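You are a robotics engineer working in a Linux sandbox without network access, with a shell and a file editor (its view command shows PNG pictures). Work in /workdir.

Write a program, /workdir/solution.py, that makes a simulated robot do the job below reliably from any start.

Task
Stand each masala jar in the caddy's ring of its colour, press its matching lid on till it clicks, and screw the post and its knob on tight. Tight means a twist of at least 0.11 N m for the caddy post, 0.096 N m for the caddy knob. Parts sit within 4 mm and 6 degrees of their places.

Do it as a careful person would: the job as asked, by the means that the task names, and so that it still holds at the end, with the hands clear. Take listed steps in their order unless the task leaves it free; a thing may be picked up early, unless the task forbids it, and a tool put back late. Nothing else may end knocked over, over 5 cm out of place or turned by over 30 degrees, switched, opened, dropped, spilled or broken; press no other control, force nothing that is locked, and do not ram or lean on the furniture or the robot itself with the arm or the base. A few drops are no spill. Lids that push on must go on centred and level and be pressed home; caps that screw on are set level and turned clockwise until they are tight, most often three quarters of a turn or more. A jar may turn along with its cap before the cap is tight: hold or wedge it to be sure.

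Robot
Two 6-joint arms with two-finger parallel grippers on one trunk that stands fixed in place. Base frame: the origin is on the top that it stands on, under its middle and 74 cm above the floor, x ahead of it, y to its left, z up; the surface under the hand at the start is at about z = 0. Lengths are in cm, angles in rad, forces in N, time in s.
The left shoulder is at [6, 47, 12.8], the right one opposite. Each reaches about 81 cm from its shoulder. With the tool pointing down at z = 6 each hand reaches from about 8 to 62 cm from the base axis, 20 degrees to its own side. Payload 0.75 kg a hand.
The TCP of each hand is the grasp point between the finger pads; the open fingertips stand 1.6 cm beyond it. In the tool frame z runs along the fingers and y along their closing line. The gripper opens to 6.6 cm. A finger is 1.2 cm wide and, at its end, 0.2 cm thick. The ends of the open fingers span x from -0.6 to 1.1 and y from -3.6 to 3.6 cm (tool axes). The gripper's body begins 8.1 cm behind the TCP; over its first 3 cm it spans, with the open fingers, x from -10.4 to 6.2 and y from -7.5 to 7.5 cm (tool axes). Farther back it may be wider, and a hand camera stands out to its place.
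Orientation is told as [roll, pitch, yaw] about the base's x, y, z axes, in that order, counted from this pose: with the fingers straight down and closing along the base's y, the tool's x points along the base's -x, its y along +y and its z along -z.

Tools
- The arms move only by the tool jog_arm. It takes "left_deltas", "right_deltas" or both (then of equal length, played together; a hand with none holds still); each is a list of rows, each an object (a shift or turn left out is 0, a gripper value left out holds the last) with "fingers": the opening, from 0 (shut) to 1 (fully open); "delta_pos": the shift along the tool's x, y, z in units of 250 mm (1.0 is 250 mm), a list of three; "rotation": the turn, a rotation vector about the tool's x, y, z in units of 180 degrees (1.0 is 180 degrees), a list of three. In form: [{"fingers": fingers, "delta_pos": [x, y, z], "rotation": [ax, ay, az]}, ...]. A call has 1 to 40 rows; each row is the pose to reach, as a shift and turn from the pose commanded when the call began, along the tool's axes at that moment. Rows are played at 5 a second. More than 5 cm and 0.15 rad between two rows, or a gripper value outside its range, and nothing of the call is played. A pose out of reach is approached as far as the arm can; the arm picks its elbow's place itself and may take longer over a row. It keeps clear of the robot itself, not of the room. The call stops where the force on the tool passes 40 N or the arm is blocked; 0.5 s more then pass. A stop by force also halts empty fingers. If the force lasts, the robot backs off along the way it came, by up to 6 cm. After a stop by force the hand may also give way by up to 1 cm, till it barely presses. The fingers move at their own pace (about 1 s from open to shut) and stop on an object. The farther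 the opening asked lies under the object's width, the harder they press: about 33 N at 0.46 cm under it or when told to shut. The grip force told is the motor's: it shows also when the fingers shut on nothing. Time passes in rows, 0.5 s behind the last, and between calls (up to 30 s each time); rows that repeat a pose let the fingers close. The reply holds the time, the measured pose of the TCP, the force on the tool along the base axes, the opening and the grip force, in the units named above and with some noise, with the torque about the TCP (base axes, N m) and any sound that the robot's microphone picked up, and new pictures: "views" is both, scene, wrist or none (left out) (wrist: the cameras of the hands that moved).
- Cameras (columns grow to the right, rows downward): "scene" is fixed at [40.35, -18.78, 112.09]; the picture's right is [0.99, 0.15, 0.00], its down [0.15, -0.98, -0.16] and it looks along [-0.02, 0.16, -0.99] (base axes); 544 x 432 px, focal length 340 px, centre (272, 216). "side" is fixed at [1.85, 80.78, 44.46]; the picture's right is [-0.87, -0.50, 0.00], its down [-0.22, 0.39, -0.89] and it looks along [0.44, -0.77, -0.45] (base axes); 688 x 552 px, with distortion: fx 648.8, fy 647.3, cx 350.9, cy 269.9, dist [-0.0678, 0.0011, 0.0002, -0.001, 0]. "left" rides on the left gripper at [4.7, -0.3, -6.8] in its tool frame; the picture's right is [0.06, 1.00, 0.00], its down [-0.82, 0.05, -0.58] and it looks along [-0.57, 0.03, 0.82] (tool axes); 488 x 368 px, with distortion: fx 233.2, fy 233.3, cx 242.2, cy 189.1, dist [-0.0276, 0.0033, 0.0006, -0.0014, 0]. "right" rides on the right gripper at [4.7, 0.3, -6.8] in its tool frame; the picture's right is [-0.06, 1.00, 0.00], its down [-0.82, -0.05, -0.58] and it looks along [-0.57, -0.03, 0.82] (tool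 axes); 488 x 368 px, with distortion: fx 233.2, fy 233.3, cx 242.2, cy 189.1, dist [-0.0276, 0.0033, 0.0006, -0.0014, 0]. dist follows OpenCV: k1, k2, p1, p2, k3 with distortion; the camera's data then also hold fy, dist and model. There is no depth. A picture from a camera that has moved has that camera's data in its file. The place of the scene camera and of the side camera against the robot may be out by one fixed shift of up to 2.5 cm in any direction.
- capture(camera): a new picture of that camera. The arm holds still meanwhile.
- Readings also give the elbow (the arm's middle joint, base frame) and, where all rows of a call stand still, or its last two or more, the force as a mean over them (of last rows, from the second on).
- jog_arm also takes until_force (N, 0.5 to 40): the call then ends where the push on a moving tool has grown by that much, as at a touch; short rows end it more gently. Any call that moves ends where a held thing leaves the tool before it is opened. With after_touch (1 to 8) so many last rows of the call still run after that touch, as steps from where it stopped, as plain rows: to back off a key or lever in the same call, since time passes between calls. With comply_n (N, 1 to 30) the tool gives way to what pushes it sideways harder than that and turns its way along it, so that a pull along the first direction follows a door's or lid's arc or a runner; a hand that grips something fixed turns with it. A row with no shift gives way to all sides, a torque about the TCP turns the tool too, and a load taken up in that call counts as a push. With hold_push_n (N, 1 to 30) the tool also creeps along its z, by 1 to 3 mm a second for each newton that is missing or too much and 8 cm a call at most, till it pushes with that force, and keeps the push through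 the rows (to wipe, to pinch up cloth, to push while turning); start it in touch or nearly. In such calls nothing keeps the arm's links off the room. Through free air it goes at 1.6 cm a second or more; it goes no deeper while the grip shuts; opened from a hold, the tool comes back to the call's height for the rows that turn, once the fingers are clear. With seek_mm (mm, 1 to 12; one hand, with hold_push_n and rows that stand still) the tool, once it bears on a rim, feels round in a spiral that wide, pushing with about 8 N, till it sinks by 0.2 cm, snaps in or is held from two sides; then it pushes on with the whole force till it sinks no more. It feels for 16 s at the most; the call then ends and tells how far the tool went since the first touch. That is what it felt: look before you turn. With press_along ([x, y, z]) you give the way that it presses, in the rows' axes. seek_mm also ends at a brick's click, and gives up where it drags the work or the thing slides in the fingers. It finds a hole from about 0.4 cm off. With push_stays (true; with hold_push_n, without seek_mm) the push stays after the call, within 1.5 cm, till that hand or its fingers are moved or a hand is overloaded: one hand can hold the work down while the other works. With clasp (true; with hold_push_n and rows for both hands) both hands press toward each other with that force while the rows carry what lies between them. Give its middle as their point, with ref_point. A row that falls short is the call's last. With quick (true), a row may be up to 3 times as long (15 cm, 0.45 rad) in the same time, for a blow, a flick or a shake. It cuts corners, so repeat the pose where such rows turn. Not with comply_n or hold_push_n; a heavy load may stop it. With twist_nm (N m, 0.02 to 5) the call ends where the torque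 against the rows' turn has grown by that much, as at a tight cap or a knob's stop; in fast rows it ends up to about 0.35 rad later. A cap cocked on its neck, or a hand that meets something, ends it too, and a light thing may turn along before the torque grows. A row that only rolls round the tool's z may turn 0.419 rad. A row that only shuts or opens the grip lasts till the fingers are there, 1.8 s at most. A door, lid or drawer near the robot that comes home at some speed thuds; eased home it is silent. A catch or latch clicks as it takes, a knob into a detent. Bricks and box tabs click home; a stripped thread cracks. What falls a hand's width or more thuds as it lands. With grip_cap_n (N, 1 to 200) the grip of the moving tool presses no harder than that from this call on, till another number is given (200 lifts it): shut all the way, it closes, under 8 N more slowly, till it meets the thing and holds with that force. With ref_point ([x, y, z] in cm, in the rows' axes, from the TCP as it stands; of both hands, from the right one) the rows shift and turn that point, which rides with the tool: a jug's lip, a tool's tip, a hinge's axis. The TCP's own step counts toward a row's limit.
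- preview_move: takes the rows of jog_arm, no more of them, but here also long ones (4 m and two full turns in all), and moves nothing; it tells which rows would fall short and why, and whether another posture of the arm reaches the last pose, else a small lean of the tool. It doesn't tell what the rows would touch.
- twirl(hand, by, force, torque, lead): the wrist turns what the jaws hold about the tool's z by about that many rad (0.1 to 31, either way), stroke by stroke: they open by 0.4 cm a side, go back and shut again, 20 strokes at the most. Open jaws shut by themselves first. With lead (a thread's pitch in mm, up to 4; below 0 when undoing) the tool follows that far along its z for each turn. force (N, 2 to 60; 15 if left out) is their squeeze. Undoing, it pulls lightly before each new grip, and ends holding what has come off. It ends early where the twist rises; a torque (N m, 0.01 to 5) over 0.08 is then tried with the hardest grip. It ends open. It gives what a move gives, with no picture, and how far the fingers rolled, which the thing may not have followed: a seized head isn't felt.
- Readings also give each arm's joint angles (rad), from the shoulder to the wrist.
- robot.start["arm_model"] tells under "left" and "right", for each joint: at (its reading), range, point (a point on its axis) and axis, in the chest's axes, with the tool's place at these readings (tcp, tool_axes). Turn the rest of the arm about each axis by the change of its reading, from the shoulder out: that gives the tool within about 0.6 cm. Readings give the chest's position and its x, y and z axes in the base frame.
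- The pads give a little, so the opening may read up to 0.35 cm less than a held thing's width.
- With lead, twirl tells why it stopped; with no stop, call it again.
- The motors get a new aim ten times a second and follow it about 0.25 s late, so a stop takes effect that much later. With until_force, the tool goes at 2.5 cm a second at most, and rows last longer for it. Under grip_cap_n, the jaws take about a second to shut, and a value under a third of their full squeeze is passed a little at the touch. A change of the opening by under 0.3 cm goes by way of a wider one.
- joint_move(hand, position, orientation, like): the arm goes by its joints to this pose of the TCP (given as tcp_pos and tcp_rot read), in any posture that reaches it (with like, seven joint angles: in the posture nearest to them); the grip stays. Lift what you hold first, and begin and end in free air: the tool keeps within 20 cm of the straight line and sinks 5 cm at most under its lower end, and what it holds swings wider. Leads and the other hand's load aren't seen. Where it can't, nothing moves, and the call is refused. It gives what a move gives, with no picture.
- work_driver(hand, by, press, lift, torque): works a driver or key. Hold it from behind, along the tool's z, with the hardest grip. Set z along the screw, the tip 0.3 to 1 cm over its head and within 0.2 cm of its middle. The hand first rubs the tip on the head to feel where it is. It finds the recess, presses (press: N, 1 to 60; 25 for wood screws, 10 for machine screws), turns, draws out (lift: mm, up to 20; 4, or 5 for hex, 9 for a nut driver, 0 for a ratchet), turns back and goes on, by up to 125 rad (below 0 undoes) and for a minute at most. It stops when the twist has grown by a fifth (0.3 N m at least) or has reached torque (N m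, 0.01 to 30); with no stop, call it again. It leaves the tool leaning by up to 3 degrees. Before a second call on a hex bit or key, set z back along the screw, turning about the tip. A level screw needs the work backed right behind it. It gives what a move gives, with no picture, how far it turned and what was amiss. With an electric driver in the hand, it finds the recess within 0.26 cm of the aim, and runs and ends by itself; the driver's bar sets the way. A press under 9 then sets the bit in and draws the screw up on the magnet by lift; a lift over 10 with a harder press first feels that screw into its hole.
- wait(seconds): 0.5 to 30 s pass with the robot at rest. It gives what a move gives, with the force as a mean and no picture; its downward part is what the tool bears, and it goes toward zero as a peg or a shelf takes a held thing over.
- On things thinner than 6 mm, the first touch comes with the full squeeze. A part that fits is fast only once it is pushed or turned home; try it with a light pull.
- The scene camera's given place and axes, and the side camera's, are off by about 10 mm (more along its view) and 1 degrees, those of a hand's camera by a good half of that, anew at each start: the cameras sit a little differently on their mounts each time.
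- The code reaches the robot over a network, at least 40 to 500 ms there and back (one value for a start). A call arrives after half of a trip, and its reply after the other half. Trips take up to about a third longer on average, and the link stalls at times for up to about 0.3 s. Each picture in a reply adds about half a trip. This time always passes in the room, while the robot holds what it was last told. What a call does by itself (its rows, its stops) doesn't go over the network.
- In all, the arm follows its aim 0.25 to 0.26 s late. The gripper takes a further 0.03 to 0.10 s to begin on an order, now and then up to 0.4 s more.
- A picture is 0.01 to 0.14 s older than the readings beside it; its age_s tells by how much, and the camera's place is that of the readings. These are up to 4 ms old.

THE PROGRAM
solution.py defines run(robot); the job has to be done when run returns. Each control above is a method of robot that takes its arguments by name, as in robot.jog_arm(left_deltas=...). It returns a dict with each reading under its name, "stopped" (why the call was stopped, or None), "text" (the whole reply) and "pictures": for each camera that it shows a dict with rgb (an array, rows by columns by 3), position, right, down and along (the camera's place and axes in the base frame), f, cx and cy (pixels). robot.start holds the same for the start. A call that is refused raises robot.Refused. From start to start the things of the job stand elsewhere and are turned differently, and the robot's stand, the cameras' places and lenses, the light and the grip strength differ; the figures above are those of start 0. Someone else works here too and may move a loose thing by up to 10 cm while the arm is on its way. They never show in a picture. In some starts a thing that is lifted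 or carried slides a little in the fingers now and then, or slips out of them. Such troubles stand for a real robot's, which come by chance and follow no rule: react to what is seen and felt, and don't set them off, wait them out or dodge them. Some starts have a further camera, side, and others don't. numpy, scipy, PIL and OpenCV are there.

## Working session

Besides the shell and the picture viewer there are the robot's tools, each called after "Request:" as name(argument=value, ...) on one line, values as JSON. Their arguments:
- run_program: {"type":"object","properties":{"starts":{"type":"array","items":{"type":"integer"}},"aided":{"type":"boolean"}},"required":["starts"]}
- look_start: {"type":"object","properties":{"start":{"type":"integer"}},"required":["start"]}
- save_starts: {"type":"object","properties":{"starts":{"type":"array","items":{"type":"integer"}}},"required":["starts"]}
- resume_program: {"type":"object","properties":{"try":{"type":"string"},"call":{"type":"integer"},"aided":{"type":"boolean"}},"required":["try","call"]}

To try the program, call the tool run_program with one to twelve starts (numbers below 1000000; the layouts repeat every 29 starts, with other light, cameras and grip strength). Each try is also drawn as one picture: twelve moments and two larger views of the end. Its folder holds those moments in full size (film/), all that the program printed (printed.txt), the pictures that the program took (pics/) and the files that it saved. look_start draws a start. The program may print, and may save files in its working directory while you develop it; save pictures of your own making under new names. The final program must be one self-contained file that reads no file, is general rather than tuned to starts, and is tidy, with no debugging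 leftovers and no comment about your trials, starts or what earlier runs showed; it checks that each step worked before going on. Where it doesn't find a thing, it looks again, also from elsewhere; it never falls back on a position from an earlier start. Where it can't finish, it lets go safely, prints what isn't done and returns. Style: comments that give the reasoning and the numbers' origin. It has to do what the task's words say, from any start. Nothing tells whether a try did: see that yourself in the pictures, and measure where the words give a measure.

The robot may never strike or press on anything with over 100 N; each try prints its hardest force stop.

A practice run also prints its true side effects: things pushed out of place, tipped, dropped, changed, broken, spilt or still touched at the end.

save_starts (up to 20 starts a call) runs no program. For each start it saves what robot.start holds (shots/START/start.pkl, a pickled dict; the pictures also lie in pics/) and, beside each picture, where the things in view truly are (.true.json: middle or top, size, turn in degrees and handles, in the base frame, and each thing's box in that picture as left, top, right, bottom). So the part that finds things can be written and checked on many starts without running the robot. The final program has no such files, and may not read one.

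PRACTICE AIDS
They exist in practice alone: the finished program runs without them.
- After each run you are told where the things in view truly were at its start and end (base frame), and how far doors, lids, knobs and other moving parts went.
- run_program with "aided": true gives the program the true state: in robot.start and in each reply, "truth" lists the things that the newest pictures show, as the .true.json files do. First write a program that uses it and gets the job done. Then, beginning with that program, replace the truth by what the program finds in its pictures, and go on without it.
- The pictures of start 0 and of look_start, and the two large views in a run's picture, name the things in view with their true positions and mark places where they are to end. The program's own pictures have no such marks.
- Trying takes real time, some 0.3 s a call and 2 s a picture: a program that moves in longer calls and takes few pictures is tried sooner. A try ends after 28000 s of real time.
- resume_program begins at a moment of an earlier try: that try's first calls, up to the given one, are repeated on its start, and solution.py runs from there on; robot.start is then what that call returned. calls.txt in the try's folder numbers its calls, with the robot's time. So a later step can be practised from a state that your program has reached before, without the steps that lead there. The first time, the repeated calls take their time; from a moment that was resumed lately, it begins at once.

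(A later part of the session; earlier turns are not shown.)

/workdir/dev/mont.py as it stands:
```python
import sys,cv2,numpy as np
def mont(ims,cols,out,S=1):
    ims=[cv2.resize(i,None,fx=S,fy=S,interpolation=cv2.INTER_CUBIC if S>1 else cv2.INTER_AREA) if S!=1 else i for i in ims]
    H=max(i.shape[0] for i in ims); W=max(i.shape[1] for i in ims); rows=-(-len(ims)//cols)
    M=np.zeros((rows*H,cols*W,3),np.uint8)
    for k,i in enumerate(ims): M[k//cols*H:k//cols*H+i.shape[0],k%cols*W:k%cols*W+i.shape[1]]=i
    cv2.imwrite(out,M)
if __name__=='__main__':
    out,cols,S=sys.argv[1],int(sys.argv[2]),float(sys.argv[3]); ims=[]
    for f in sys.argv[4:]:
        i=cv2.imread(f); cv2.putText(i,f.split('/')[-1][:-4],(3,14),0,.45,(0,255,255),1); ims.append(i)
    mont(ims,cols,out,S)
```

Request:
run_program(starts=[1034,1035,1036,1037,1038,1039,1040,1041,1042,1043,1044,1045])

```text
start 1034: the program ran to its end; ended at 1581 s after 697 calls; force stops 0; side effects: none; picture: runs/063_start1034/film.png
truly, at the start (base frame, cm): spice caddy middle [39.6, -11.5, 1.5], turned -90.0 degrees; masala jar middle [36.7, -32.3, 3.6], turned -90.0 degrees; masala jar middle [43.7, 13.6, 3.6], turned -94.0 degrees; masala jar middle [57.2, 21.6, 3.2], turned 164.0 degrees; masala jar middle [46.7, -44.4, 3.6], turned -107.0 degrees; masala jar middle [56.3, 31.8, 3.2], turned 54.0 degrees; masala jar middle [36.7, -51.3, 3.6], turned 110.0 degrees; masala jar middle [49.7, 41.7, 3.2], turned -127.0 degrees; masala jar middle [46.5, -32.2, 3.6], turned -170.0 degrees; masala jar lid middle [28.4, 25.1, 1.9], turned -69.0 degrees; masala jar lid middle [32.7, -41.9, 1.9], turned -173.0 degrees; masala jar lid middle [26.9, -51.3, 1.9], turned -90.0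 degrees; masala jar lid middle [37.1, 28.5, 1.9], turned -90.0 degrees; masala jar lid middle [36.4, -65.2, 1.5], turned 75.0 degrees; masala jar lid middle [15.9, 24.7, 1.5], turned 178.0 degrees; masala jar lid middle [26.9, -32.3, 1.9], turned -90.0 degrees
truly, at the end (base frame, cm): spice caddy middle [39.7, -11.3, 1.5], turned -90.0 degrees; masala jar middle [48.7, -11.5, 4.4], turned -39.0 degrees; masala jar middle [46.1, -17.8, 4.4], turned -174.0 degrees; masala jar middle [39.7, -20.4, 4.4], turned 72.0 degrees; masala jar middle [33.1, -17.6, 4.4], turned 12.0 degrees; masala jar middle [30.6, -11.2, 4.4], turned -17.0 degrees; masala jar middle [33.4, -4.8, 4.4], turned 175.0 degrees; masala jar middle [39.8, -2.3, 4.4], turned -180.0 degrees; masala jar middle [46.1, -4.9, 4.4], turned -145.0 degrees; masala jar lid middle [48.7, -11.5, 8.6], turned -140.0 degrees; masala jar lid middle [46.1, -17.8, 8.6], turned -145.0 degrees; masala jar lid middle [39.7, -20.4, 8.6], turned -40.0 degrees; masala jar lid middle [33.1, -17.6, 8.6], turned -170.0 degrees; masala jar lid middle [30.6, -11.2, 8.6], turned 73.0 degrees; masala jar lid middle [33.4, -4.8, 8.6], turned -175.0 degrees; masala jar lid middle [39.8, -2.3, 8.6], turned -88.0 degrees
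Trying again: the knob did not find its stud.
Done: jars, lids, post and knob are in place.

start 1035: the program ran to its end; ended at 1262 s after 589 calls; force stops 0; side effects: none; picture: runs/063_start1035/film.png
truly, at the start (base frame, cm): spice caddy middle [39.6, -6.5, 1.5], turned -90.0 degrees; masala jar middle [37.1, -27.5, 3.6], turned -90.0 degrees; masala jar middle [46.1, 22.0, 3.6], turned -6.0 degrees; masala jar middle [63.5, 22.8, 3.2], turned 105.0 degrees; masala jar middle [58.8, -42.0, 3.2], turned 54.0 degrees; masala jar middle [45.5, 31.4, 3.6], turned -71.0 degrees; masala jar middle [26.7, -58.2, 3.2], turned 103.0 degrees; masala jar middle [14.6, 21.3, 3.2], turned 18.0 degrees; masala jar middle [29.6, -28.6, 3.6], turned -4.0 degrees; masala jar lid middle [11.4, 31.4, 1.5], turned 76.0 degrees; masala jar lid middle [27.3, -37.0, 1.9], turned -90.0 degrees; masala jar lid middle [45.9, -47.4, 1.9], turned -4.0 degrees; masala jar lid middle [32.3, 45.0, 1.5], turned 157.0 degrees; masala jar lid middle [41.1, -37.0, 1.9], turned 93.0 degrees; masala jar lid middle [27.3, 33.5, 1.9], turned -90.0 degrees; masala jar lid middle [12.1, -34.5, 1.5], turned -21.0 degrees
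truly, at the end (base frame, cm): spice caddy middle [39.5, -6.6, 1.5], turned -90.0 degrees; masala jar middle [48.7, -6.5, 4.4], turned -46.0 degrees; masala jar middle [45.9, -12.9, 4.4], turned -85.0 degrees; masala jar middle [39.6, -15.6, 4.4], turned 57.0 degrees; masala jar middle [33.1, -13.0, 4.4], turned 171.0 degrees; masala jar middle [30.5, -6.6, 4.4], turned -137.0 degrees; masala jar middle [33.2, -0.2, 4.4], turned 173.0 degrees; masala jar middle [39.5, 2.4, 4.4], turned 36.0 degrees; masala jar middle [46.0, -0.1, 4.4], turned 8.0 degrees; masala jar lid middle [48.7, -6.5, 8.6], turned 39.0 degrees; masala jar lid middle [45.9, -12.9, 8.6], turned -71.0 degrees; masala jar lid middle [39.6, -15.6, 8.6], turned 41.0 degrees; masala jar lid middle [33.1, -13.0, 8.6], turned 59.0 degrees; masala jar lid middle [30.5, -6.6, 8.6], turned 133.0 degrees; masala jar lid middle [33.2, -0.2, 8.6], turned -118.0 degrees; masala jar lid middle [39.5, 2.4, 8.6], turned -171.0 degrees
Done: jars, lids, post and knob are in place.

start 1036: the program ran to its end; ended at 1079 s after 547 calls; force stops 0; side effects: none; picture: runs/063_start1036/film.png
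truly, at the start (base frame, cm): spice caddy middle [39.6, -1.5, 1.5], turned -90.0 degrees; masala jar middle [37.1, -22.5, 3.6], turned -90.0 degrees; masala jar middle [60.3, 45.5, 3.2], turned -23.0 degrees; masala jar middle [46.5, 36.1, 3.6], turned -61.0 degrees; masala jar middle [27.2, -42.0, 3.6], turned 29.0 degrees; masala jar middle [47.5, 20.5, 3.6], turned 91.0 degrees; masala jar middle [37.1, -41.5, 3.6], turned 110.0 degrees; masala jar middle [18.4, 22.5, 3.2], turned -108.0 degrees; masala jar middle [64.3, -30.1, 3.2], turned 157.0 degrees; masala jar lid middle [56.5, 29.8, 1.5], turned 177.0 degrees; masala jar lid middle [47.4, -37.6, 1.9], turned 100.0 degrees; masala jar lid middle [36.5, -50.8, 1.5], turned -179.0 degrees; masala jar lid middle [37.1, 38.5, 1.9], turned -90.0 degrees; masala jar lid middle [12.3, -29.8, 1.5], turned -118.0 degrees; masala jar lid middle [25.7, 36.2, 1.9], turned 83.0 degrees; masala jar lid middle [31.2, -31.0, 1.9], turned -31.0 degrees
truly, at the end (base frame, cm): spice caddy middle [38.5, -3.5, 1.5], turned -91.0 degrees; masala jar middle [44.8, -10.0, 4.4], turned -133.0 degrees; masala jar middle [38.3, -12.6, 4.4], turned -158.0 degrees; masala jar middle [31.9, -9.7, 4.4], turned 140.0 degrees; masala jar middle [29.5, -3.3, 4.4], turned 58.0 degrees; masala jar middle [32.3, 3.1, 4.4], turned 161.0 degrees; masala jar middle [38.8, 5.5, 4.4], turned -99.0 degrees; masala jar middle [45.0, 2.6, 4.4], turned -21.0 degrees; masala jar lid middle [47.5, -3.8, 8.6], turned 145.0 degrees; masala jar lid middle [44.8, -10.0, 8.6], turned 129.0 degrees; masala jar lid middle [38.3, -12.6, 8.6], turned -130.0 degrees; masala jar lid middle [31.9, -9.7, 8.6], turned -137.0 degrees; masala jar lid middle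 [29.5, -3.3, 8.6], turned -75.0 degrees; masala jar lid middle [32.3, 3.1, 8.6], turned 53.0 degrees; masala jar lid middle [38.8, 5.5, 8.6], turned -13.0 degrees; masala jar lid middle [45.0, 2.6, 8.6], turned -84.0 degrees
Done: jars, lids, post and knob are in place.

start 1037: the program ran to its end; ended at 1276 s after 550 calls; force stops 0; side effects: none; picture: runs/063_start1037/film.png
truly, at the start (base frame, cm): spice caddy middle [37.9, -6.1, 1.5], turned -89.0 degrees; masala jar middle [38.2, -32.3, 3.6], turned 76.0 degrees; masala jar middle [46.9, 14.5, 3.6], turned -50.0 degrees; masala jar middle [37.1, 24.0, 3.6], turned -10.0 degrees; masala jar middle [14.1, -32.5, 3.2], turned -64.0 degrees; masala jar middle [46.5, 31.4, 3.6], turned -148.0 degrees; masala jar middle [43.0, -39.9, 3.6], turned 86.0 degrees; masala jar middle [15.5, 9.9, 3.2], turned 84.0 degrees; masala jar middle [46.9, -27.5, 3.6], turned -170.0 degrees; masala jar lid middle [27.3, 24.0, 1.9], turned -90.0 degrees; masala jar lid middle [27.3, -37.0, 1.9], turned -90.0 degrees; masala jar lid middle [14.8, -20.7, 1.5], turned 174.0 degrees; masala jar lid middle [36.3, 46.4, 1.5], turned 38.0 degrees; masala jar lid middle [36.0, -55.9, 1.5], turned 94.0 degrees; masala jar lid middle [27.3, 33.5, 1.9], turned -90.0 degrees; masala jar lid middle [27.3, -27.5, 1.9], turned -90.0 degrees
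truly, at the end (base frame, cm): spice caddy middle [37.9, -6.0, 1.5], turned -89.0 degrees; masala jar middle [47.1, -5.8, 4.4], turned 126.0 degrees; masala jar middle [44.4, -12.4, 4.4], turned -127.0 degrees; masala jar middle [38.1, -15.1, 4.4], turned -15.0 degrees; masala jar middle [31.7, -12.5, 4.4], turned 0.0 degrees; masala jar middle [28.8, -6.1, 4.4], turned 156.0 degrees; masala jar middle [31.4, 0.5, 4.4], turned 125.0 degrees; masala jar middle [37.9, 3.0, 4.4], turned 104.0 degrees; masala jar middle [44.2, 0.5, 4.4], turned -143.0 degrees; masala jar lid middle [47.1, -5.8, 8.6], turned -155.0 degrees; masala jar lid middle [44.4, -12.4, 8.6], turned -73.0 degrees; masala jar lid middle [38.1, -15.1, 8.6], turned 150.0 degrees; masala jar lid middle [31.7, -12.5, 8.6], turned -64.0 degrees; masala jar lid middle [28.8, -6.1, 8.6], turned 169.0 degrees; masala jar lid middle [31.4, 0.5, 8.6], turned -122.0 degrees; masala jar lid middle [37.9, 3.0, 8.6], turned -76.0 degrees
Done: jars, lids, post and knob are in place.

start 1038: the program ran to its end; ended at 1075 s after 504 calls; force stops 0; side effects: none; picture: runs/063_start1038/film.png
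truly, at the start (base frame, cm): spice caddy middle [38.1, 3.4, 1.5], turned -88.0 degrees; masala jar middle [37.1, -17.5, 3.6], turned -90.0 degrees; masala jar middle [46.8, 26.5, 3.6], turned -49.0 degrees; masala jar middle [33.9, 36.0, 3.6], turned 46.0 degrees; masala jar middle [46.9, -27.0, 3.6], turned 30.0 degrees; masala jar middle [45.4, 40.5, 3.6], turned 3.0 degrees; masala jar middle [50.1, -49.4, 3.2], turned 137.0 degrees; masala jar middle [37.0, 26.3, 3.6], turned 151.0 degrees; masala jar middle [46.9, -17.5, 3.6], turned -170.0 degrees; masala jar lid middle [25.8, 45.7, 1.9], turned -142.0 degrees; masala jar lid middle [27.9, -45.8, 1.5], turned -128.0 degrees; masala jar lid middle [17.7, -30.9, 1.5], turned -121.0 degrees; masala jar lid middle [36.7, 45.3, 1.9], turned -89.0 degrees; masala jar lid middle [28.1, -25.7, 1.9], turned -83.0 degrees; masala jar lid middle [17.3, 29.6, 1.5], turned -165.0 degrees; masala jar lid middle [13.3, -8.6, 1.5], turned -107.0 degrees
truly, at the end (base frame, cm): spice caddy middle [38.0, 3.3, 1.5], turned -88.0 degrees; masala jar middle [47.1, 3.8, 4.4], turned -83.0 degrees; masala jar middle [44.7, -3.0, 4.4], turned -105.0 degrees; masala jar middle [38.3, -5.9, 4.4], turned 38.0 degrees; masala jar middle [31.8, -3.4, 4.4], turned 13.0 degrees; masala jar middle [29.0, 2.9, 4.4], turned -50.0 degrees; masala jar middle [31.3, 9.4, 4.4], turned -154.0 degrees; masala jar middle [37.7, 12.4, 4.4], turned 137.0 degrees; masala jar middle [44.0, 10.0, 4.4], turned -159.0 degrees; masala jar lid middle [47.1, 3.8, 8.6], turned -155.0 degrees; masala jar lid middle [44.7, -3.0, 8.6], turned -83.0 degrees; masala jar lid middle [38.3, -5.9, 8.6], turned 166.0 degrees; masala jar lid middle [31.8,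 -3.4, 8.6], turned -147.0 degrees; masala jar lid middle [29.0, 2.9, 8.6], turned -61.0 degrees; masala jar lid middle [31.3, 9.4, 8.6], turned -165.0 degrees; masala jar lid middle [37.7, 12.4, 8.6], turned -72.0 degrees
Done: jars, lids, post and knob are in place.

start 1039: the program ran to its end; ended at 1069 s after 543 calls; force stops 0; side effects: none; picture: runs/063_start1039/film.png
truly, at the start (base frame, cm): spice caddy middle [38.2, -6.7, 1.5], turned -91.0 degrees; masala jar middle [19.0, -13.0, 3.2], turned -47.0 degrees; masala jar middle [47.4, 17.1, 3.6], turned 55.0 degrees; masala jar middle [37.1, 24.0, 3.6], turned -10.0 degrees; masala jar middle [46.9, -37.0, 3.6], turned 30.0 degrees; masala jar middle [48.8, 43.1, 3.2], turned 142.0 degrees; masala jar middle [38.7, -58.4, 3.2], turned -66.0 degrees; masala jar middle [37.1, 14.5, 3.6], turned 150.0 degrees; masala jar middle [17.7, -37.0, 3.2], turned -37.0 degrees; masala jar lid middle [27.3, 34.8, 1.9], turned 113.0 degrees; masala jar lid middle [36.1, -45.2, 1.9], turned 82.0 degrees; masala jar lid middle [27.3, -46.5, 1.9], turned -90.0 degrees; masala jar lid middle [58.3, 24.8, 1.5], turned -78.0 degrees; masala jar lid middle [64.1, -50.2, 1.5], turned 179.0 degrees; masala jar lid middle [6.9, 27.5, 1.5], turned 151.0 degrees; masala jar lid middle [31.7, -31.2, 1.9], turned -53.0 degrees
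truly, at the end (base frame, cm): spice caddy middle [37.8, -7.2, 1.5], turned -91.0 degrees; masala jar middle [47.0, -7.4, 4.4], turned -42.0 degrees; masala jar middle [44.2, -13.8, 4.4], turned -19.0 degrees; masala jar middle [37.7, -16.3, 4.4], turned -80.0 degrees; masala jar middle [31.3, -13.4, 4.4], turned 140.0 degrees; masala jar middle [28.8, -7.1, 4.4], turned 60.0 degrees; masala jar middle [31.5, -0.6, 4.4], turned -1.0 degrees; masala jar middle [38.0, 1.9, 4.4], turned 142.0 degrees; masala jar middle [44.3, -0.8, 4.4], turned -171.0 degrees; masala jar lid middle [47.0, -7.4, 8.6], turned 16.0 degrees; masala jar lid middle [44.2, -13.8, 8.6], turned 118.0 degrees; masala jar lid middle [37.7, -16.3, 8.6], turned -47.0 degrees; masala jar lid middle [31.3, -13.4, 8.6], turned -171.0 degrees; masala jar lid middle [28.8, -7.1, 8.6], turned -69.0 degrees; masala jar lid middle [31.5, -0.6, 8.6], turned 173.0 degrees; masala jar lid middle [38.0, 1.9, 8.6], turned -29.0 degrees
Trying again: the knob did not find its stud.
Done: jars, lids, post and knob are in place.

start 1040: the program ran to its end; ended at 1108 s after 557 calls; force stops 0; side effects: none; picture: runs/063_start1040/film.png
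truly, at the start (base frame, cm): spice caddy middle [38.8, 3.0, 1.5], turned -92.0 degrees; masala jar middle [37.1, -17.5, 3.6], turned -90.0 degrees; masala jar middle [37.2, 25.8, 3.6], turned -59.0 degrees; masala jar middle [36.1, 34.5, 3.6], turned -8.0 degrees; masala jar middle [46.9, -27.0, 3.6], turned 30.0 degrees; masala jar middle [27.0, 34.1, 3.6], turned 80.0 degrees; masala jar middle [41.9, -37.7, 3.6], turned -90.0 degrees; masala jar middle [48.6, 34.0, 3.6], turned 0.0 degrees; masala jar middle [46.9, -17.5, 3.6], turned -170.0 degrees; masala jar lid middle [23.0, 52.7, 1.5], turned -116.0 degrees; masala jar lid middle [50.7, -45.5, 1.5], turned 178.0 degrees; masala jar lid middle [7.8, -32.2, 1.5], turned -166.0 degrees; masala jar lid middle [40.2, 45.4, 1.9], turned 19.0 degrees; masala jar lid middle [33.1, -27.5, 1.9], turned -13.0 degrees; masala jar lid middle [26.1, 43.7, 1.9], turned -88.0 degrees; masala jar lid middle [16.4, -6.4, 1.5], turned -6.0 degrees
truly, at the end (base frame, cm): spice caddy middle [38.8, 3.1, 1.5], turned -91.0 degrees; masala jar middle [47.9, 2.8, 4.4], turned -83.0 degrees; masala jar middle [45.2, -3.4, 4.4], turned -139.0 degrees; masala jar middle [38.6, -6.1, 4.4], turned -14.0 degrees; masala jar middle [32.3, -3.3, 4.4], turned 14.0 degrees; masala jar middle [29.6, 3.3, 4.4], turned 52.0 degrees; masala jar middle [32.5, 9.6, 4.4], turned -34.0 degrees; masala jar middle [38.9, 12.2, 4.4], turned -30.0 degrees; masala jar middle [45.3, 9.4, 4.4], turned -83.0 degrees; masala jar lid middle [47.9, 2.8, 8.6], turned -102.0 degrees; masala jar lid middle [45.2, -3.4, 8.6], turned -134.0 degrees; masala jar lid middle [38.6, -6.1, 8.6], turned 81.0 degrees; masala jar lid middle [32.3, -3.3, 8.6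], turned -40.0 degrees; masala jar lid middle [29.6, 3.3, 8.6], turned 19.0 degrees; masala jar lid middle [32.5, 9.6, 8.6], turned -127.0 degrees; masala jar lid middle [38.9, 12.2, 8.6], turned 27.0 degrees
Done: jars, lids, post and knob are in place.

start 1041: the program ran to its end; ended at 1282 s after 550 calls; force stops 0; side effects: none; picture: runs/063_start1041/film.png
truly, at the start (base frame, cm): spice caddy middle [39.6, -6.5, 1.5], turned -90.0 degrees; masala jar middle [37.1, -27.5, 3.6], turned -90.0 degrees; masala jar middle [46.9, 14.5, 3.6], turned -50.0 degrees; masala jar middle [25.5, 36.0, 3.6], turned 172.0 degrees; masala jar middle [55.7, -34.0, 3.2], turned -120.0 degrees; masala jar middle [48.8, 28.0, 3.6], turned 49.0 degrees; masala jar middle [25.2, -46.1, 3.6], turned -178.0 degrees; masala jar middle [37.1, 14.5, 3.6], turned 150.0 degrees; masala jar middle [46.9, -27.5, 3.6], turned -170.0 degrees; masala jar lid middle [27.3, 24.0, 1.9], turned -90.0 degrees; masala jar lid middle [27.3, -37.0, 1.9], turned -90.0 degrees; masala jar lid middle [24.3, -58.9, 1.5], turned -57.0 degrees; masala jar lid middle [37.9, 28.1, 1.9], turned 109.0 degrees; masala jar lid middle [43.1, -37.0, 1.9], turned 136.0 degrees; masala jar lid middle [15.4, 21.0, 1.5], turned -96.0 degrees; masala jar lid middle [13.2, -9.8, 1.5], turned 102.0 degrees
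truly, at the end (base frame, cm): spice caddy middle [39.4, -6.5, 1.5], turned -91.0 degrees; masala jar middle [48.5, -6.6, 4.4], turned -51.0 degrees; masala jar middle [45.8, -13.1, 4.4], turned -119.0 degrees; masala jar middle [39.3, -15.6, 4.4], turned 95.0 degrees; masala jar middle [32.9, -12.7, 4.4], turned -73.0 degrees; masala jar middle [30.3, -6.4, 4.4], turned -14.0 degrees; masala jar middle [33.0, 0.1, 4.4], turned -134.0 degrees; masala jar middle [39.5, 2.6, 4.4], turned 143.0 degrees; masala jar middle [45.8, -0.1, 4.4], turned -147.0 degrees; masala jar lid middle [48.5, -6.6, 8.6], turned -149.0 degrees; masala jar lid middle [45.8, -13.1, 8.6], turned -74.0 degrees; masala jar lid middle [39.3, -15.6, 8.6], turned -9.0 degrees; masala jar lid middle [32.9, -12.7, 8.6], turned 38.0 degrees; masala jar lid middle [30.3, -6.4, 8.6], turned 179.0 degrees; masala jar lid middle [33.0, 0.1, 8.6], turned -89.0 degrees; masala jar lid middle [39.5, 2.6, 8.6], turned 130.0 degrees
Done: jars, lids, post and knob are in place.

start 1042: the program ran to its end; ended at 1106 s after 563 calls; force stops 0; side effects: none; picture: runs/063_start1042/film.png
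truly, at the start (base frame, cm): spice caddy middle [39.6, 3.5, 1.5], turned -90.0 degrees; masala jar middle [37.1, -17.5, 3.6], turned -90.0 degrees; masala jar middle [47.7, 52.8, 3.2], turned -126.0 degrees; masala jar middle [36.9, 35.1, 3.6], turned -9.0 degrees; masala jar middle [47.1, -28.3, 3.6], turned 163.0 degrees; masala jar middle [38.0, 43.6, 3.6], turned -56.0 degrees; masala jar middle [33.2, -38.6, 3.6], turned 70.0 degrees; masala jar middle [47.2, 36.8, 3.6], turned -124.0 degrees; masala jar middle [46.9, -17.5, 3.6], turned -170.0 degrees; masala jar lid middle [27.3, 34.0, 1.9], turned -90.0 degrees; masala jar lid middle [27.3, -27.0, 1.9], turned -90.0 degrees; masala jar lid middle [12.6, -29.6, 1.5], turned -110.0 degrees; masala jar lid middle [33.0, 54.9, 1.5], turned 21.0 degrees; masala jar lid middle [37.1, -27.0, 1.9], turned -90.0 degrees; masala jar lid middle [27.3, 43.5, 1.9], turned -90.0 degrees; masala jar lid middle [24.9, -18.5, 1.9], turned 9.0 degrees
truly, at the end (base frame, cm): spice caddy middle [39.0, 4.3, 1.5], turned -90.0 degrees; masala jar middle [48.0, 4.5, 4.4], turned -84.0 degrees; masala jar middle [45.4, -2.2, 4.4], turned 128.0 degrees; masala jar middle [39.0, -4.8, 4.4], turned 25.0 degrees; masala jar middle [32.6, -2.1, 4.4], turned 146.0 degrees; masala jar middle [29.9, 4.1, 4.4], turned -110.0 degrees; masala jar middle [32.5, 10.5, 4.4], turned 118.0 degrees; masala jar middle [38.9, 13.2, 4.4], turned -156.0 degrees; masala jar middle [45.4, 10.8, 4.4], turned -95.0 degrees; masala jar lid middle [48.0, 4.5, 8.6], turned -83.0 degrees; masala jar lid middle [45.4, -2.2, 8.6], turned -85.0 degrees; masala jar lid middle [39.0, -4.8, 8.6], turned 143.0 degrees; masala jar lid middle [32.6, -2.1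, 8.6], turned -57.0 degrees; masala jar lid middle [29.9, 4.1, 8.6], turned -57.0 degrees; masala jar lid middle [32.5, 10.5, 8.6], turned -133.0 degrees; masala jar lid middle [38.9, 13.2, 8.6], turned 63.0 degrees
Done: jars, lids, post and knob are in place.

start 1043: the program ran to its end; ended at 1111 s after 538 calls; force stops 0; side effects: none; picture: runs/063_start1043/film.png
truly, at the start (base frame, cm): spice caddy middle [37.4, 4.0, 1.5], turned -90.0 degrees; masala jar middle [14.4, -8.6, 3.2], turned -138.0 degrees; masala jar middle [46.9, 24.5, 3.6], turned -50.0 degrees; masala jar middle [10.6, 28.8, 3.2], turned -85.0 degrees; masala jar middle [42.0, -50.9, 3.2], turned -79.0 degrees; masala jar middle [61.3, 37.7, 3.2], turned 31.0 degrees; masala jar middle [58.4, -29.6, 3.2], turned -142.0 degrees; masala jar middle [27.7, 34.6, 3.6], turned 178.0 degrees; masala jar middle [46.9, -17.5, 3.6], turned -170.0 degrees; masala jar lid middle [48.0, 34.8, 1.9], turned -177.0 degrees; masala jar lid middle [27.3, -27.0, 1.9], turned -90.0 degrees; masala jar lid middle [38.2, -38.2, 1.9], turned 107.0 degrees; masala jar lid middle [29.7, 43.5, 1.9], turned 159.0 degrees; masala jar lid middle [9.7, -26.9, 1.5], turned -130.0 degrees; masala jar lid middle [36.8, 34.1, 1.9], turned 106.0 degrees; masala jar lid middle [29.9, -18.5, 1.9], turned 14.0 degrees
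truly, at the end (base frame, cm): spice caddy middle [37.4, 4.2, 1.5], turned -90.0 degrees; masala jar middle [46.5, 4.1, 4.4], turned -103.0 degrees; masala jar middle [43.9, -2.2, 4.4], turned -103.0 degrees; masala jar middle [37.5, -5.1, 4.4], turned -37.0 degrees; masala jar middle [31.0, -2.2, 4.4], turned -131.0 degrees; masala jar middle [28.3, 4.3, 4.4], turned 8.0 degrees; masala jar middle [31.1, 10.5, 4.4], turned -96.0 degrees; masala jar middle [37.4, 13.2, 4.4], turned 166.0 degrees; masala jar middle [43.8, 10.6, 4.4], turned -92.0 degrees; masala jar lid middle [46.5, 4.1, 8.6], turned 153.0 degrees; masala jar lid middle [43.9, -2.2, 8.6], turned -84.0 degrees; masala jar lid middle [37.5, -5.1, 8.6], turned 147.0 degrees; masala jar lid middle [31.0, -2.2, 8.6], turned 107.0 degrees; masala jar lid middle [28.3, 4.3, 8.6], turned 106.0 degrees; masala jar lid middle [31.1, 10.5, 8.6], turned 74.0 degrees; masala jar lid middle [37.4, 13.2, 8.6], turned 75.0 degrees
Done: jars, lids, post and knob are in place.

start 1044: the program ran to its end; ended at 1090 s after 532 calls; force stops 0; side effects: none; picture: runs/063_start1044/film.png
truly, at the start (base frame, cm): spice caddy middle [38.1, 3.8, 1.5], turned -89.0 degrees; masala jar middle [37.1, -17.5, 3.6], turned -90.0 degrees; masala jar middle [46.9, 33.1, 3.6], turned -50.0 degrees; masala jar middle [17.2, 32.2, 3.2], turned -63.0 degrees; masala jar middle [63.5, -38.9, 3.2], turned 54.0 degrees; masala jar middle [65.6, 31.8, 3.2], turned -177.0 degrees; masala jar middle [48.5, -49.0, 3.2], turned 138.0 degrees; masala jar middle [28.9, 37.7, 3.6], turned -28.0 degrees; masala jar middle [44.9, -25.5, 3.6], turned 73.0 degrees; masala jar lid middle [17.0, 21.0,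 1.5], turned 1.0 degrees; masala jar lid middle [32.1, -36.3, 1.9], turned 77.0 degrees; masala jar lid middle [19.7, -45.5, 1.5], turned 85.0 degrees; masala jar lid middle [49.0, 45.1, 1.9], turned 18.0 degrees; masala jar lid middle [17.6, -27.6, 1.5], turned -98.0 degrees; masala jar lid middle [40.4, 45.7, 1.9], turned 92.0 degrees; masala jar lid middle [36.1, -25.6, 1.9], turned -10.0 degrees
truly, at the end (base frame, cm): spice caddy middle [38.1, 3.8, 1.5], turned -89.0 degrees; masala jar middle [47.2, 3.9, 4.4], turned -82.0 degrees; masala jar middle [44.7, -2.5, 4.4], turned -114.0 degrees; masala jar middle [38.3, -5.4, 4.4], turned -17.0 degrees; masala jar middle [31.9, -2.6, 4.4], turned 30.0 degrees; masala jar middle [29.0, 3.5, 4.4], turned -36.0 degrees; masala jar middle [31.6, 10.0, 4.4], turned -153.0 degrees; masala jar middle [37.9, 13.0, 4.4], turned -55.0 degrees; masala jar middle [44.4, 10.4, 4.4], turned 152.0 degrees; masala jar lid middle [47.2, 3.9, 8.6], turned 24.0 degrees; masala jar lid middle [44.7, -2.5, 8.6], turned 104.0 degrees; masala jar lid middle [38.3, -5.4, 8.6], turned 63.0 degrees; masala jar lid middle [31.9, -2.6, 8.6], turned -36.0 degrees; masala jar lid middle [29.0, 3.5, 8.6], turned 160.0 degrees; masala jar lid middle [31.6, 10.0, 8.6], turned 17.0 degrees; masala jar lid middle [37.9, 13.0, 8.6], turned 62.0 degrees
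Trying again: the red lid did not click.
Done: jars, lids, post and knob are in place.

start 1045: the program ran to its end; ended at 1074 s after 541 calls; force stops 0; side effects: none; picture: runs/063_start1045/film.png
truly, at the start (base frame, cm): spice caddy middle [33.2, -2.3, 1.5], turned -90.0 degrees; masala jar middle [30.8, -23.8, 3.6], turned -78.0 degrees; masala jar middle [42.9, 19.6, 3.6], turned -104.0 degrees; masala jar middle [38.1, 49.3, 3.2], turned 30.0 degrees; masala jar middle [53.4, -31.1, 3.2], turned 50.0 degrees; masala jar middle [41.5, 32.1, 3.6], turned 176.0 degrees; masala jar middle [33.5, -37.1, 3.6], turned 85.0 degrees; masala jar middle [24.4, 22.1, 3.6], turned -51.0 degrees; masala jar middle [41.9, -22.5, 3.6], turned -170.0 degrees; masala jar lid middle [13.1, 32.4, 1.5], turned -167.0 degrees; masala jar lid middle [22.3, -32.0, 1.9], turned -90.0 degrees; masala jar lid middle [8.1, -32.9, 1.5], turned 124.0 degrees; masala jar lid middle [31.5, 36.0, 1.9], turned 24.0 degrees; masala jar lid middle [42.4, -31.5, 1.9], turned 62.0 degrees; masala jar lid middle [22.4, 47.5, 1.5], turned 7.0 degrees; masala jar lid middle [22.3, -22.5, 1.9], turned -90.0 degrees
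truly, at the end (base frame, cm): spice caddy middle [33.2, -2.3, 1.5], turned -90.0 degrees; masala jar middle [42.4, -2.3, 4.4], turned -69.0 degrees; masala jar middle [39.5, -8.7, 4.4], turned 177.0 degrees; masala jar middle [33.2, -11.4, 4.4], turned -86.0 degrees; masala jar middle [26.8, -8.7, 4.4], turned 82.0 degrees; masala jar middle [24.1, -2.3, 4.4], turned 127.0 degrees; masala jar middle [26.8, 4.3, 4.4], turned 117.0 degrees; masala jar middle [33.4, 6.8, 4.4], turned -53.0 degrees; masala jar middle [39.8, 4.2, 4.4], turned -118.0 degrees; masala jar lid middle [42.4, -2.3, 8.6], turned -24.0 degrees; masala jar lid middle [39.5, -8.7, 8.6], turned -89.0 degrees; masala jar lid middle [33.2, -11.4, 8.6], turned 110.0 degrees; masala jar lid middle [26.8, -8.7, 8.6], turned -23.0 degrees; masala jar lid middle [24.1, -2.3, 8.6], turned 104.0 degrees; masala jar lid middle [26.8, 4.3, 8.6], turned -63.0 degrees; masala jar lid middle [33.4, 6.8, 8.6], turned -82.0 degrees
Done: jars, lids, post and knob are in place.
```

```bash
cd /workdir; md5sum solution.py; ls runs/063_start1034 runs/063_start1034/film; ls runs/063_start1034/pics | tail -30; tail -5 runs/063_start1034/calls.txt | cut -c1-300
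```

```text
67de2e383925c5592ca3a2e666bbeecd  solution.py
runs/063_start1034:
calls.txt
film
film.png
pics
printed.txt
solution.py

runs/063_start1034/film:
00_0s.png
01_50s.png
02_98s.png
03_157s.png
04_249s.png
05_391s.png
06_543s.png
07_742s.png
08_923s.png
09_1140s.png
10_1333s.png
11_1581s.png
660_right.json
660_right.png
663_right.json
663_right.png
667_right.json
667_right.png
669_right.json
669_right.png
682_right.json
682_right.png
686_right.json
686_right.png
692_right.json
692_right.png
698_right.json
698_right.png
704_right.json
704_right.png
710_right.json
710_right.png
720_right.json
720_right.png
729_right.json
729_right.png
735_right.json
735_right.png
745_right.json
745_right.png
757_right.json
757_right.png
693 1571.6 s jog_arm
694 1573.0 s jog_arm
695 1574.2 s jog_arm
696 1575.2 s joint_move
697 1581.2 s jog_arm
```

View /workdir/runs/063_start1034/film.png

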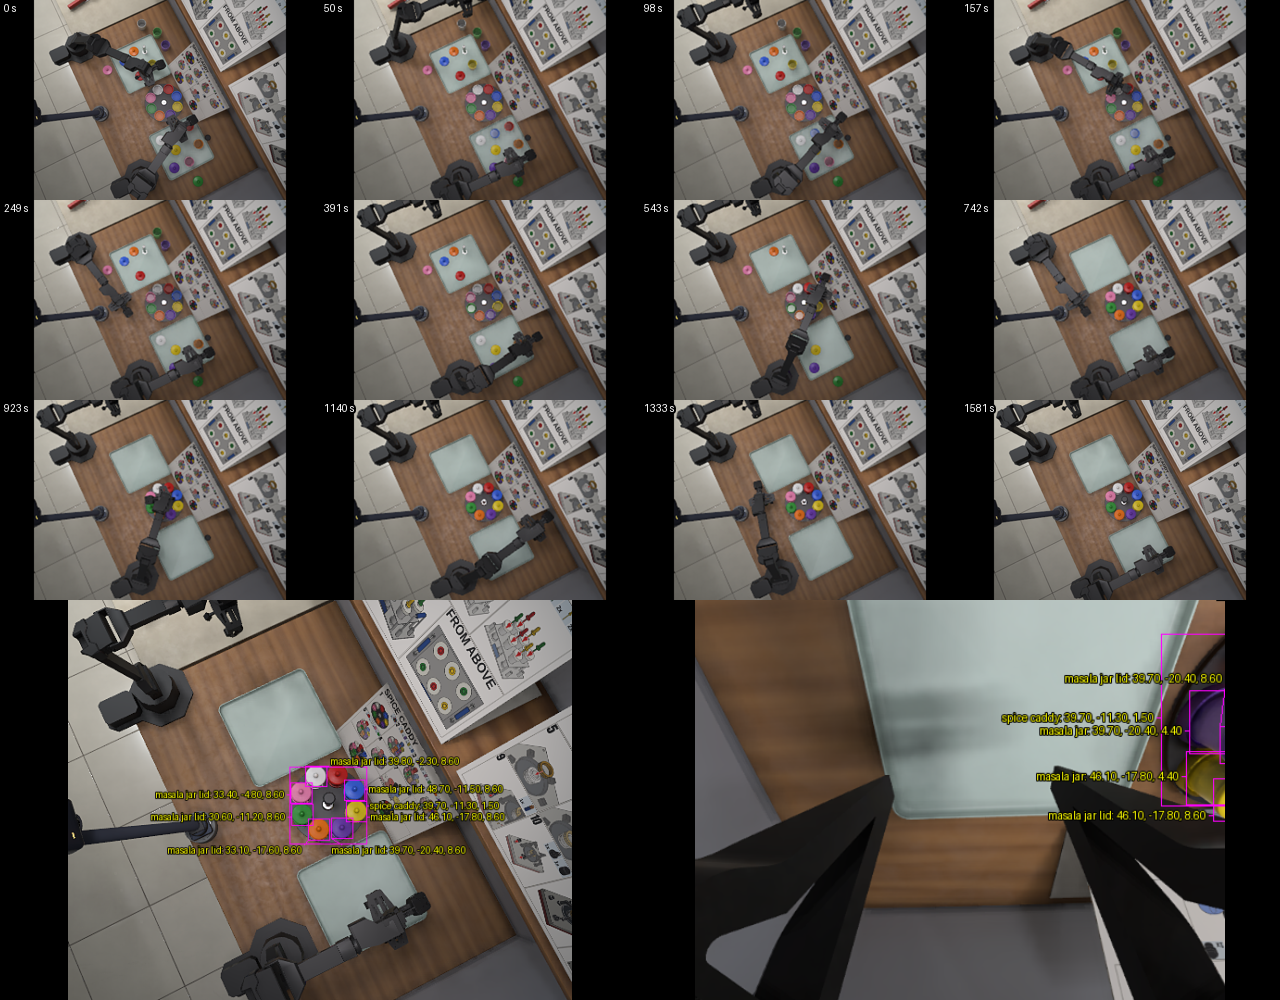

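```bash
cd /workdir; rm -f /tmp/m.png /tmp/m2.png; files=""; for s in $(seq 1034 1045); do files="$files runs/063_start$s/pics/$(ls runs/063_start$s/pics | grep png | tail -1)"; done; python3 dev/mont.py /tmp/m.png 4 0.8 $files; for s in 1034 1039; do ls runs/063_start$s/pics | grep png | tail -32 | tr '\n' ' '; echo; done
```

```text
589_left.png 590_left.png 592_left.png 594_right.png 595_right.png 596_right.png 597_right.png 598_right.png 599_right.png 600_right.png 601_right.png 602_right.png 604_right.png 608_right.png 611_right.png 654_right.png 658_right.png 660_right.png 663_right.png 667_right.png 669_right.png 682_right.png 686_right.png 692_right.png 698_right.png 704_right.png 710_right.png 720_right.png 729_right.png 735_right.png 745_right.png 757_right.png 
407_right.png 412_right.png 414_right.png 421_right.png 425_right.png 433_right.png 441_right.png 448_right.png 455_right.png 480_right.png 484_right.png 486_right.png 490_right.png 493_right.png 498_right.png 501_right.png 505_right.png 507_right.png 509_right.png 513_right.png 515_right.png 527_right.png 531_right.png 537_right.png 544_right.png 551_right.png 558_right.png 565_right.png 571_right.png 577_right.png 584_right.png 594_right.png 
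```

View /tmp/m.png

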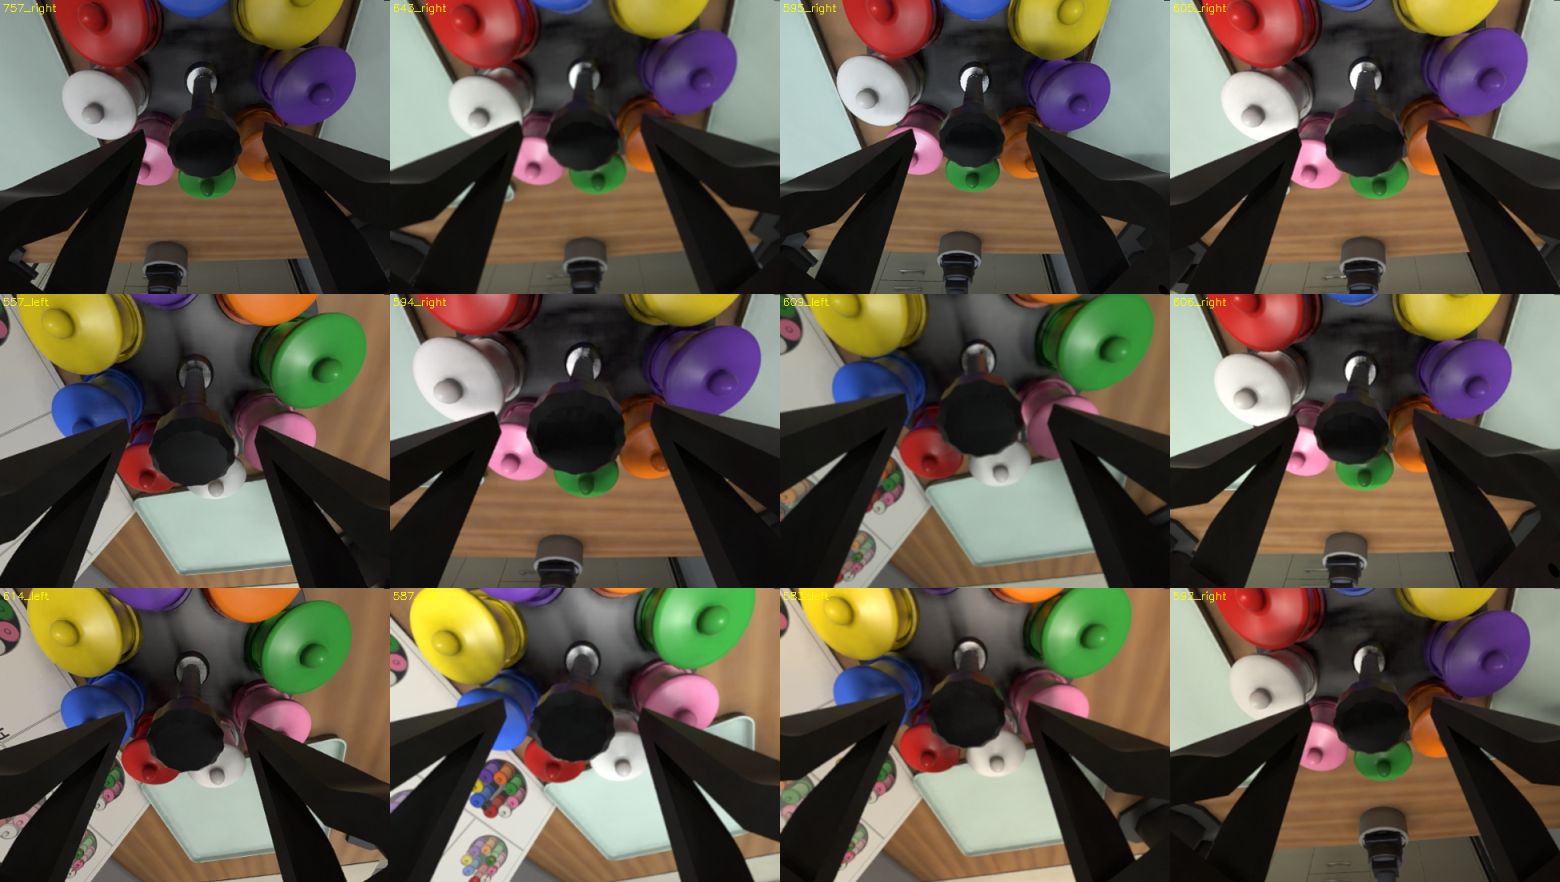

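```bash
cd /workdir; rm -f /tmp/m.png; p=runs/063_start1034/pics; q=runs/063_start1039/pics; python3 dev/mont.py /tmp/m.png 4 0.8 $p/604_right.png $p/608_right.png $p/611_right.png $p/654_right.png $p/667_right.png $p/669_right.png $q/484_right.png $q/486_right.png $q/490_right.png $q/493_right.png $q/498_right.png $q/501_right.png; awk '$1>=548 && $1<=640' runs/063_start1034/calls.txt | tr '\n' ';' | sed 's/ s jog_arm//g'; echo; awk '$1>=425 && $1<=480' runs/063_start1039/calls.txt | tr '\n' ';' | sed 's/ s jog_arm//g'
```

```text
548 1259.5;549 1263.7;550 1265.9;551 1267.2;552 1268.6;553 1269.5;554 1270.4;555 1271.3;556 1272.8;557 1273.6;558 1275.2;559 1276.1;560 1277.7;561 1278.5;562 1280.0;563 1280.9;564 1282.4;565 1283.3;566 1284.8;567 1285.7;568 1287.2;569 1288.1;570 1289.6;571 1290.5;572 1292.0;573 1292.9;574 1294.4;575 1295.3;576 1297.0;577 1297.9;578 1299.3;579 1300.4;580 1302.0;581 1302.8;582 1303.8;583 1305.3;584 1306.2;585 1307.8;586 1308.7;587 1310.3;588 1311.2;589 1312.6;590 1313.5;591 1315.0;592 1315.9;593 1317.0;594 1321.3;595 1322.5;596 1323.4;597 1324.3;598 1326.0;599 1327.4;600 1332.2;601 1333.3;602 1334.6;603 1335.8;604 1336.7;605 1338.0;606 1341.6;607 1344.0;608 1345.3;609 1346.7;610 1347.5;611 1348.4;612 1349.3;613 1350.2;614 1351.1;615 1352.0;616 1352.9;617 1353.8;618 1355.3;619 1356.2;620 1357.1;621 1358.3;622 1365.2;623 1366.5;624 1374.0;625 1375.3;626 1377.0;627 1377.9;628 1388.2;629 1389.5;630 1397.0;631 1398.2;632 1400.4;633 1410.7;634 1412.0;635 1419.5;636 1420.8;637 1423.0;638 1423.8;639 1434.2;640 1435.5;
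425 797.6;426 799.0;427 800.3;428 801.7;429 803.0;430 804.4;431 805.7;432 809.3;433 810.1 s joint_move;434 816.5;435 817.4;436 818.5;437 819.5;438 820.3;439 821.6;440 826.8;441 828.9;442 830.0;443 831.2;444 831.9;445 832.7;446 833.4;447 834.6;448 835.6;449 836.5;450 840.4;451 841.4;452 842.1;453 842.9;454 844.4;455 845.7;456 850.9;457 851.7;458 852.9;459 853.9;460 854.6;461 855.8;462 859.3;463 861.6;464 862.7;465 863.9;466 864.7;467 865.4;468 866.2;469 866.9;470 867.7;471 868.4;472 869.2;473 869.9;474 870.7;475 871.8;476 877.4;477 878.6;478 885.9;479 887.1;480 888.6;
```

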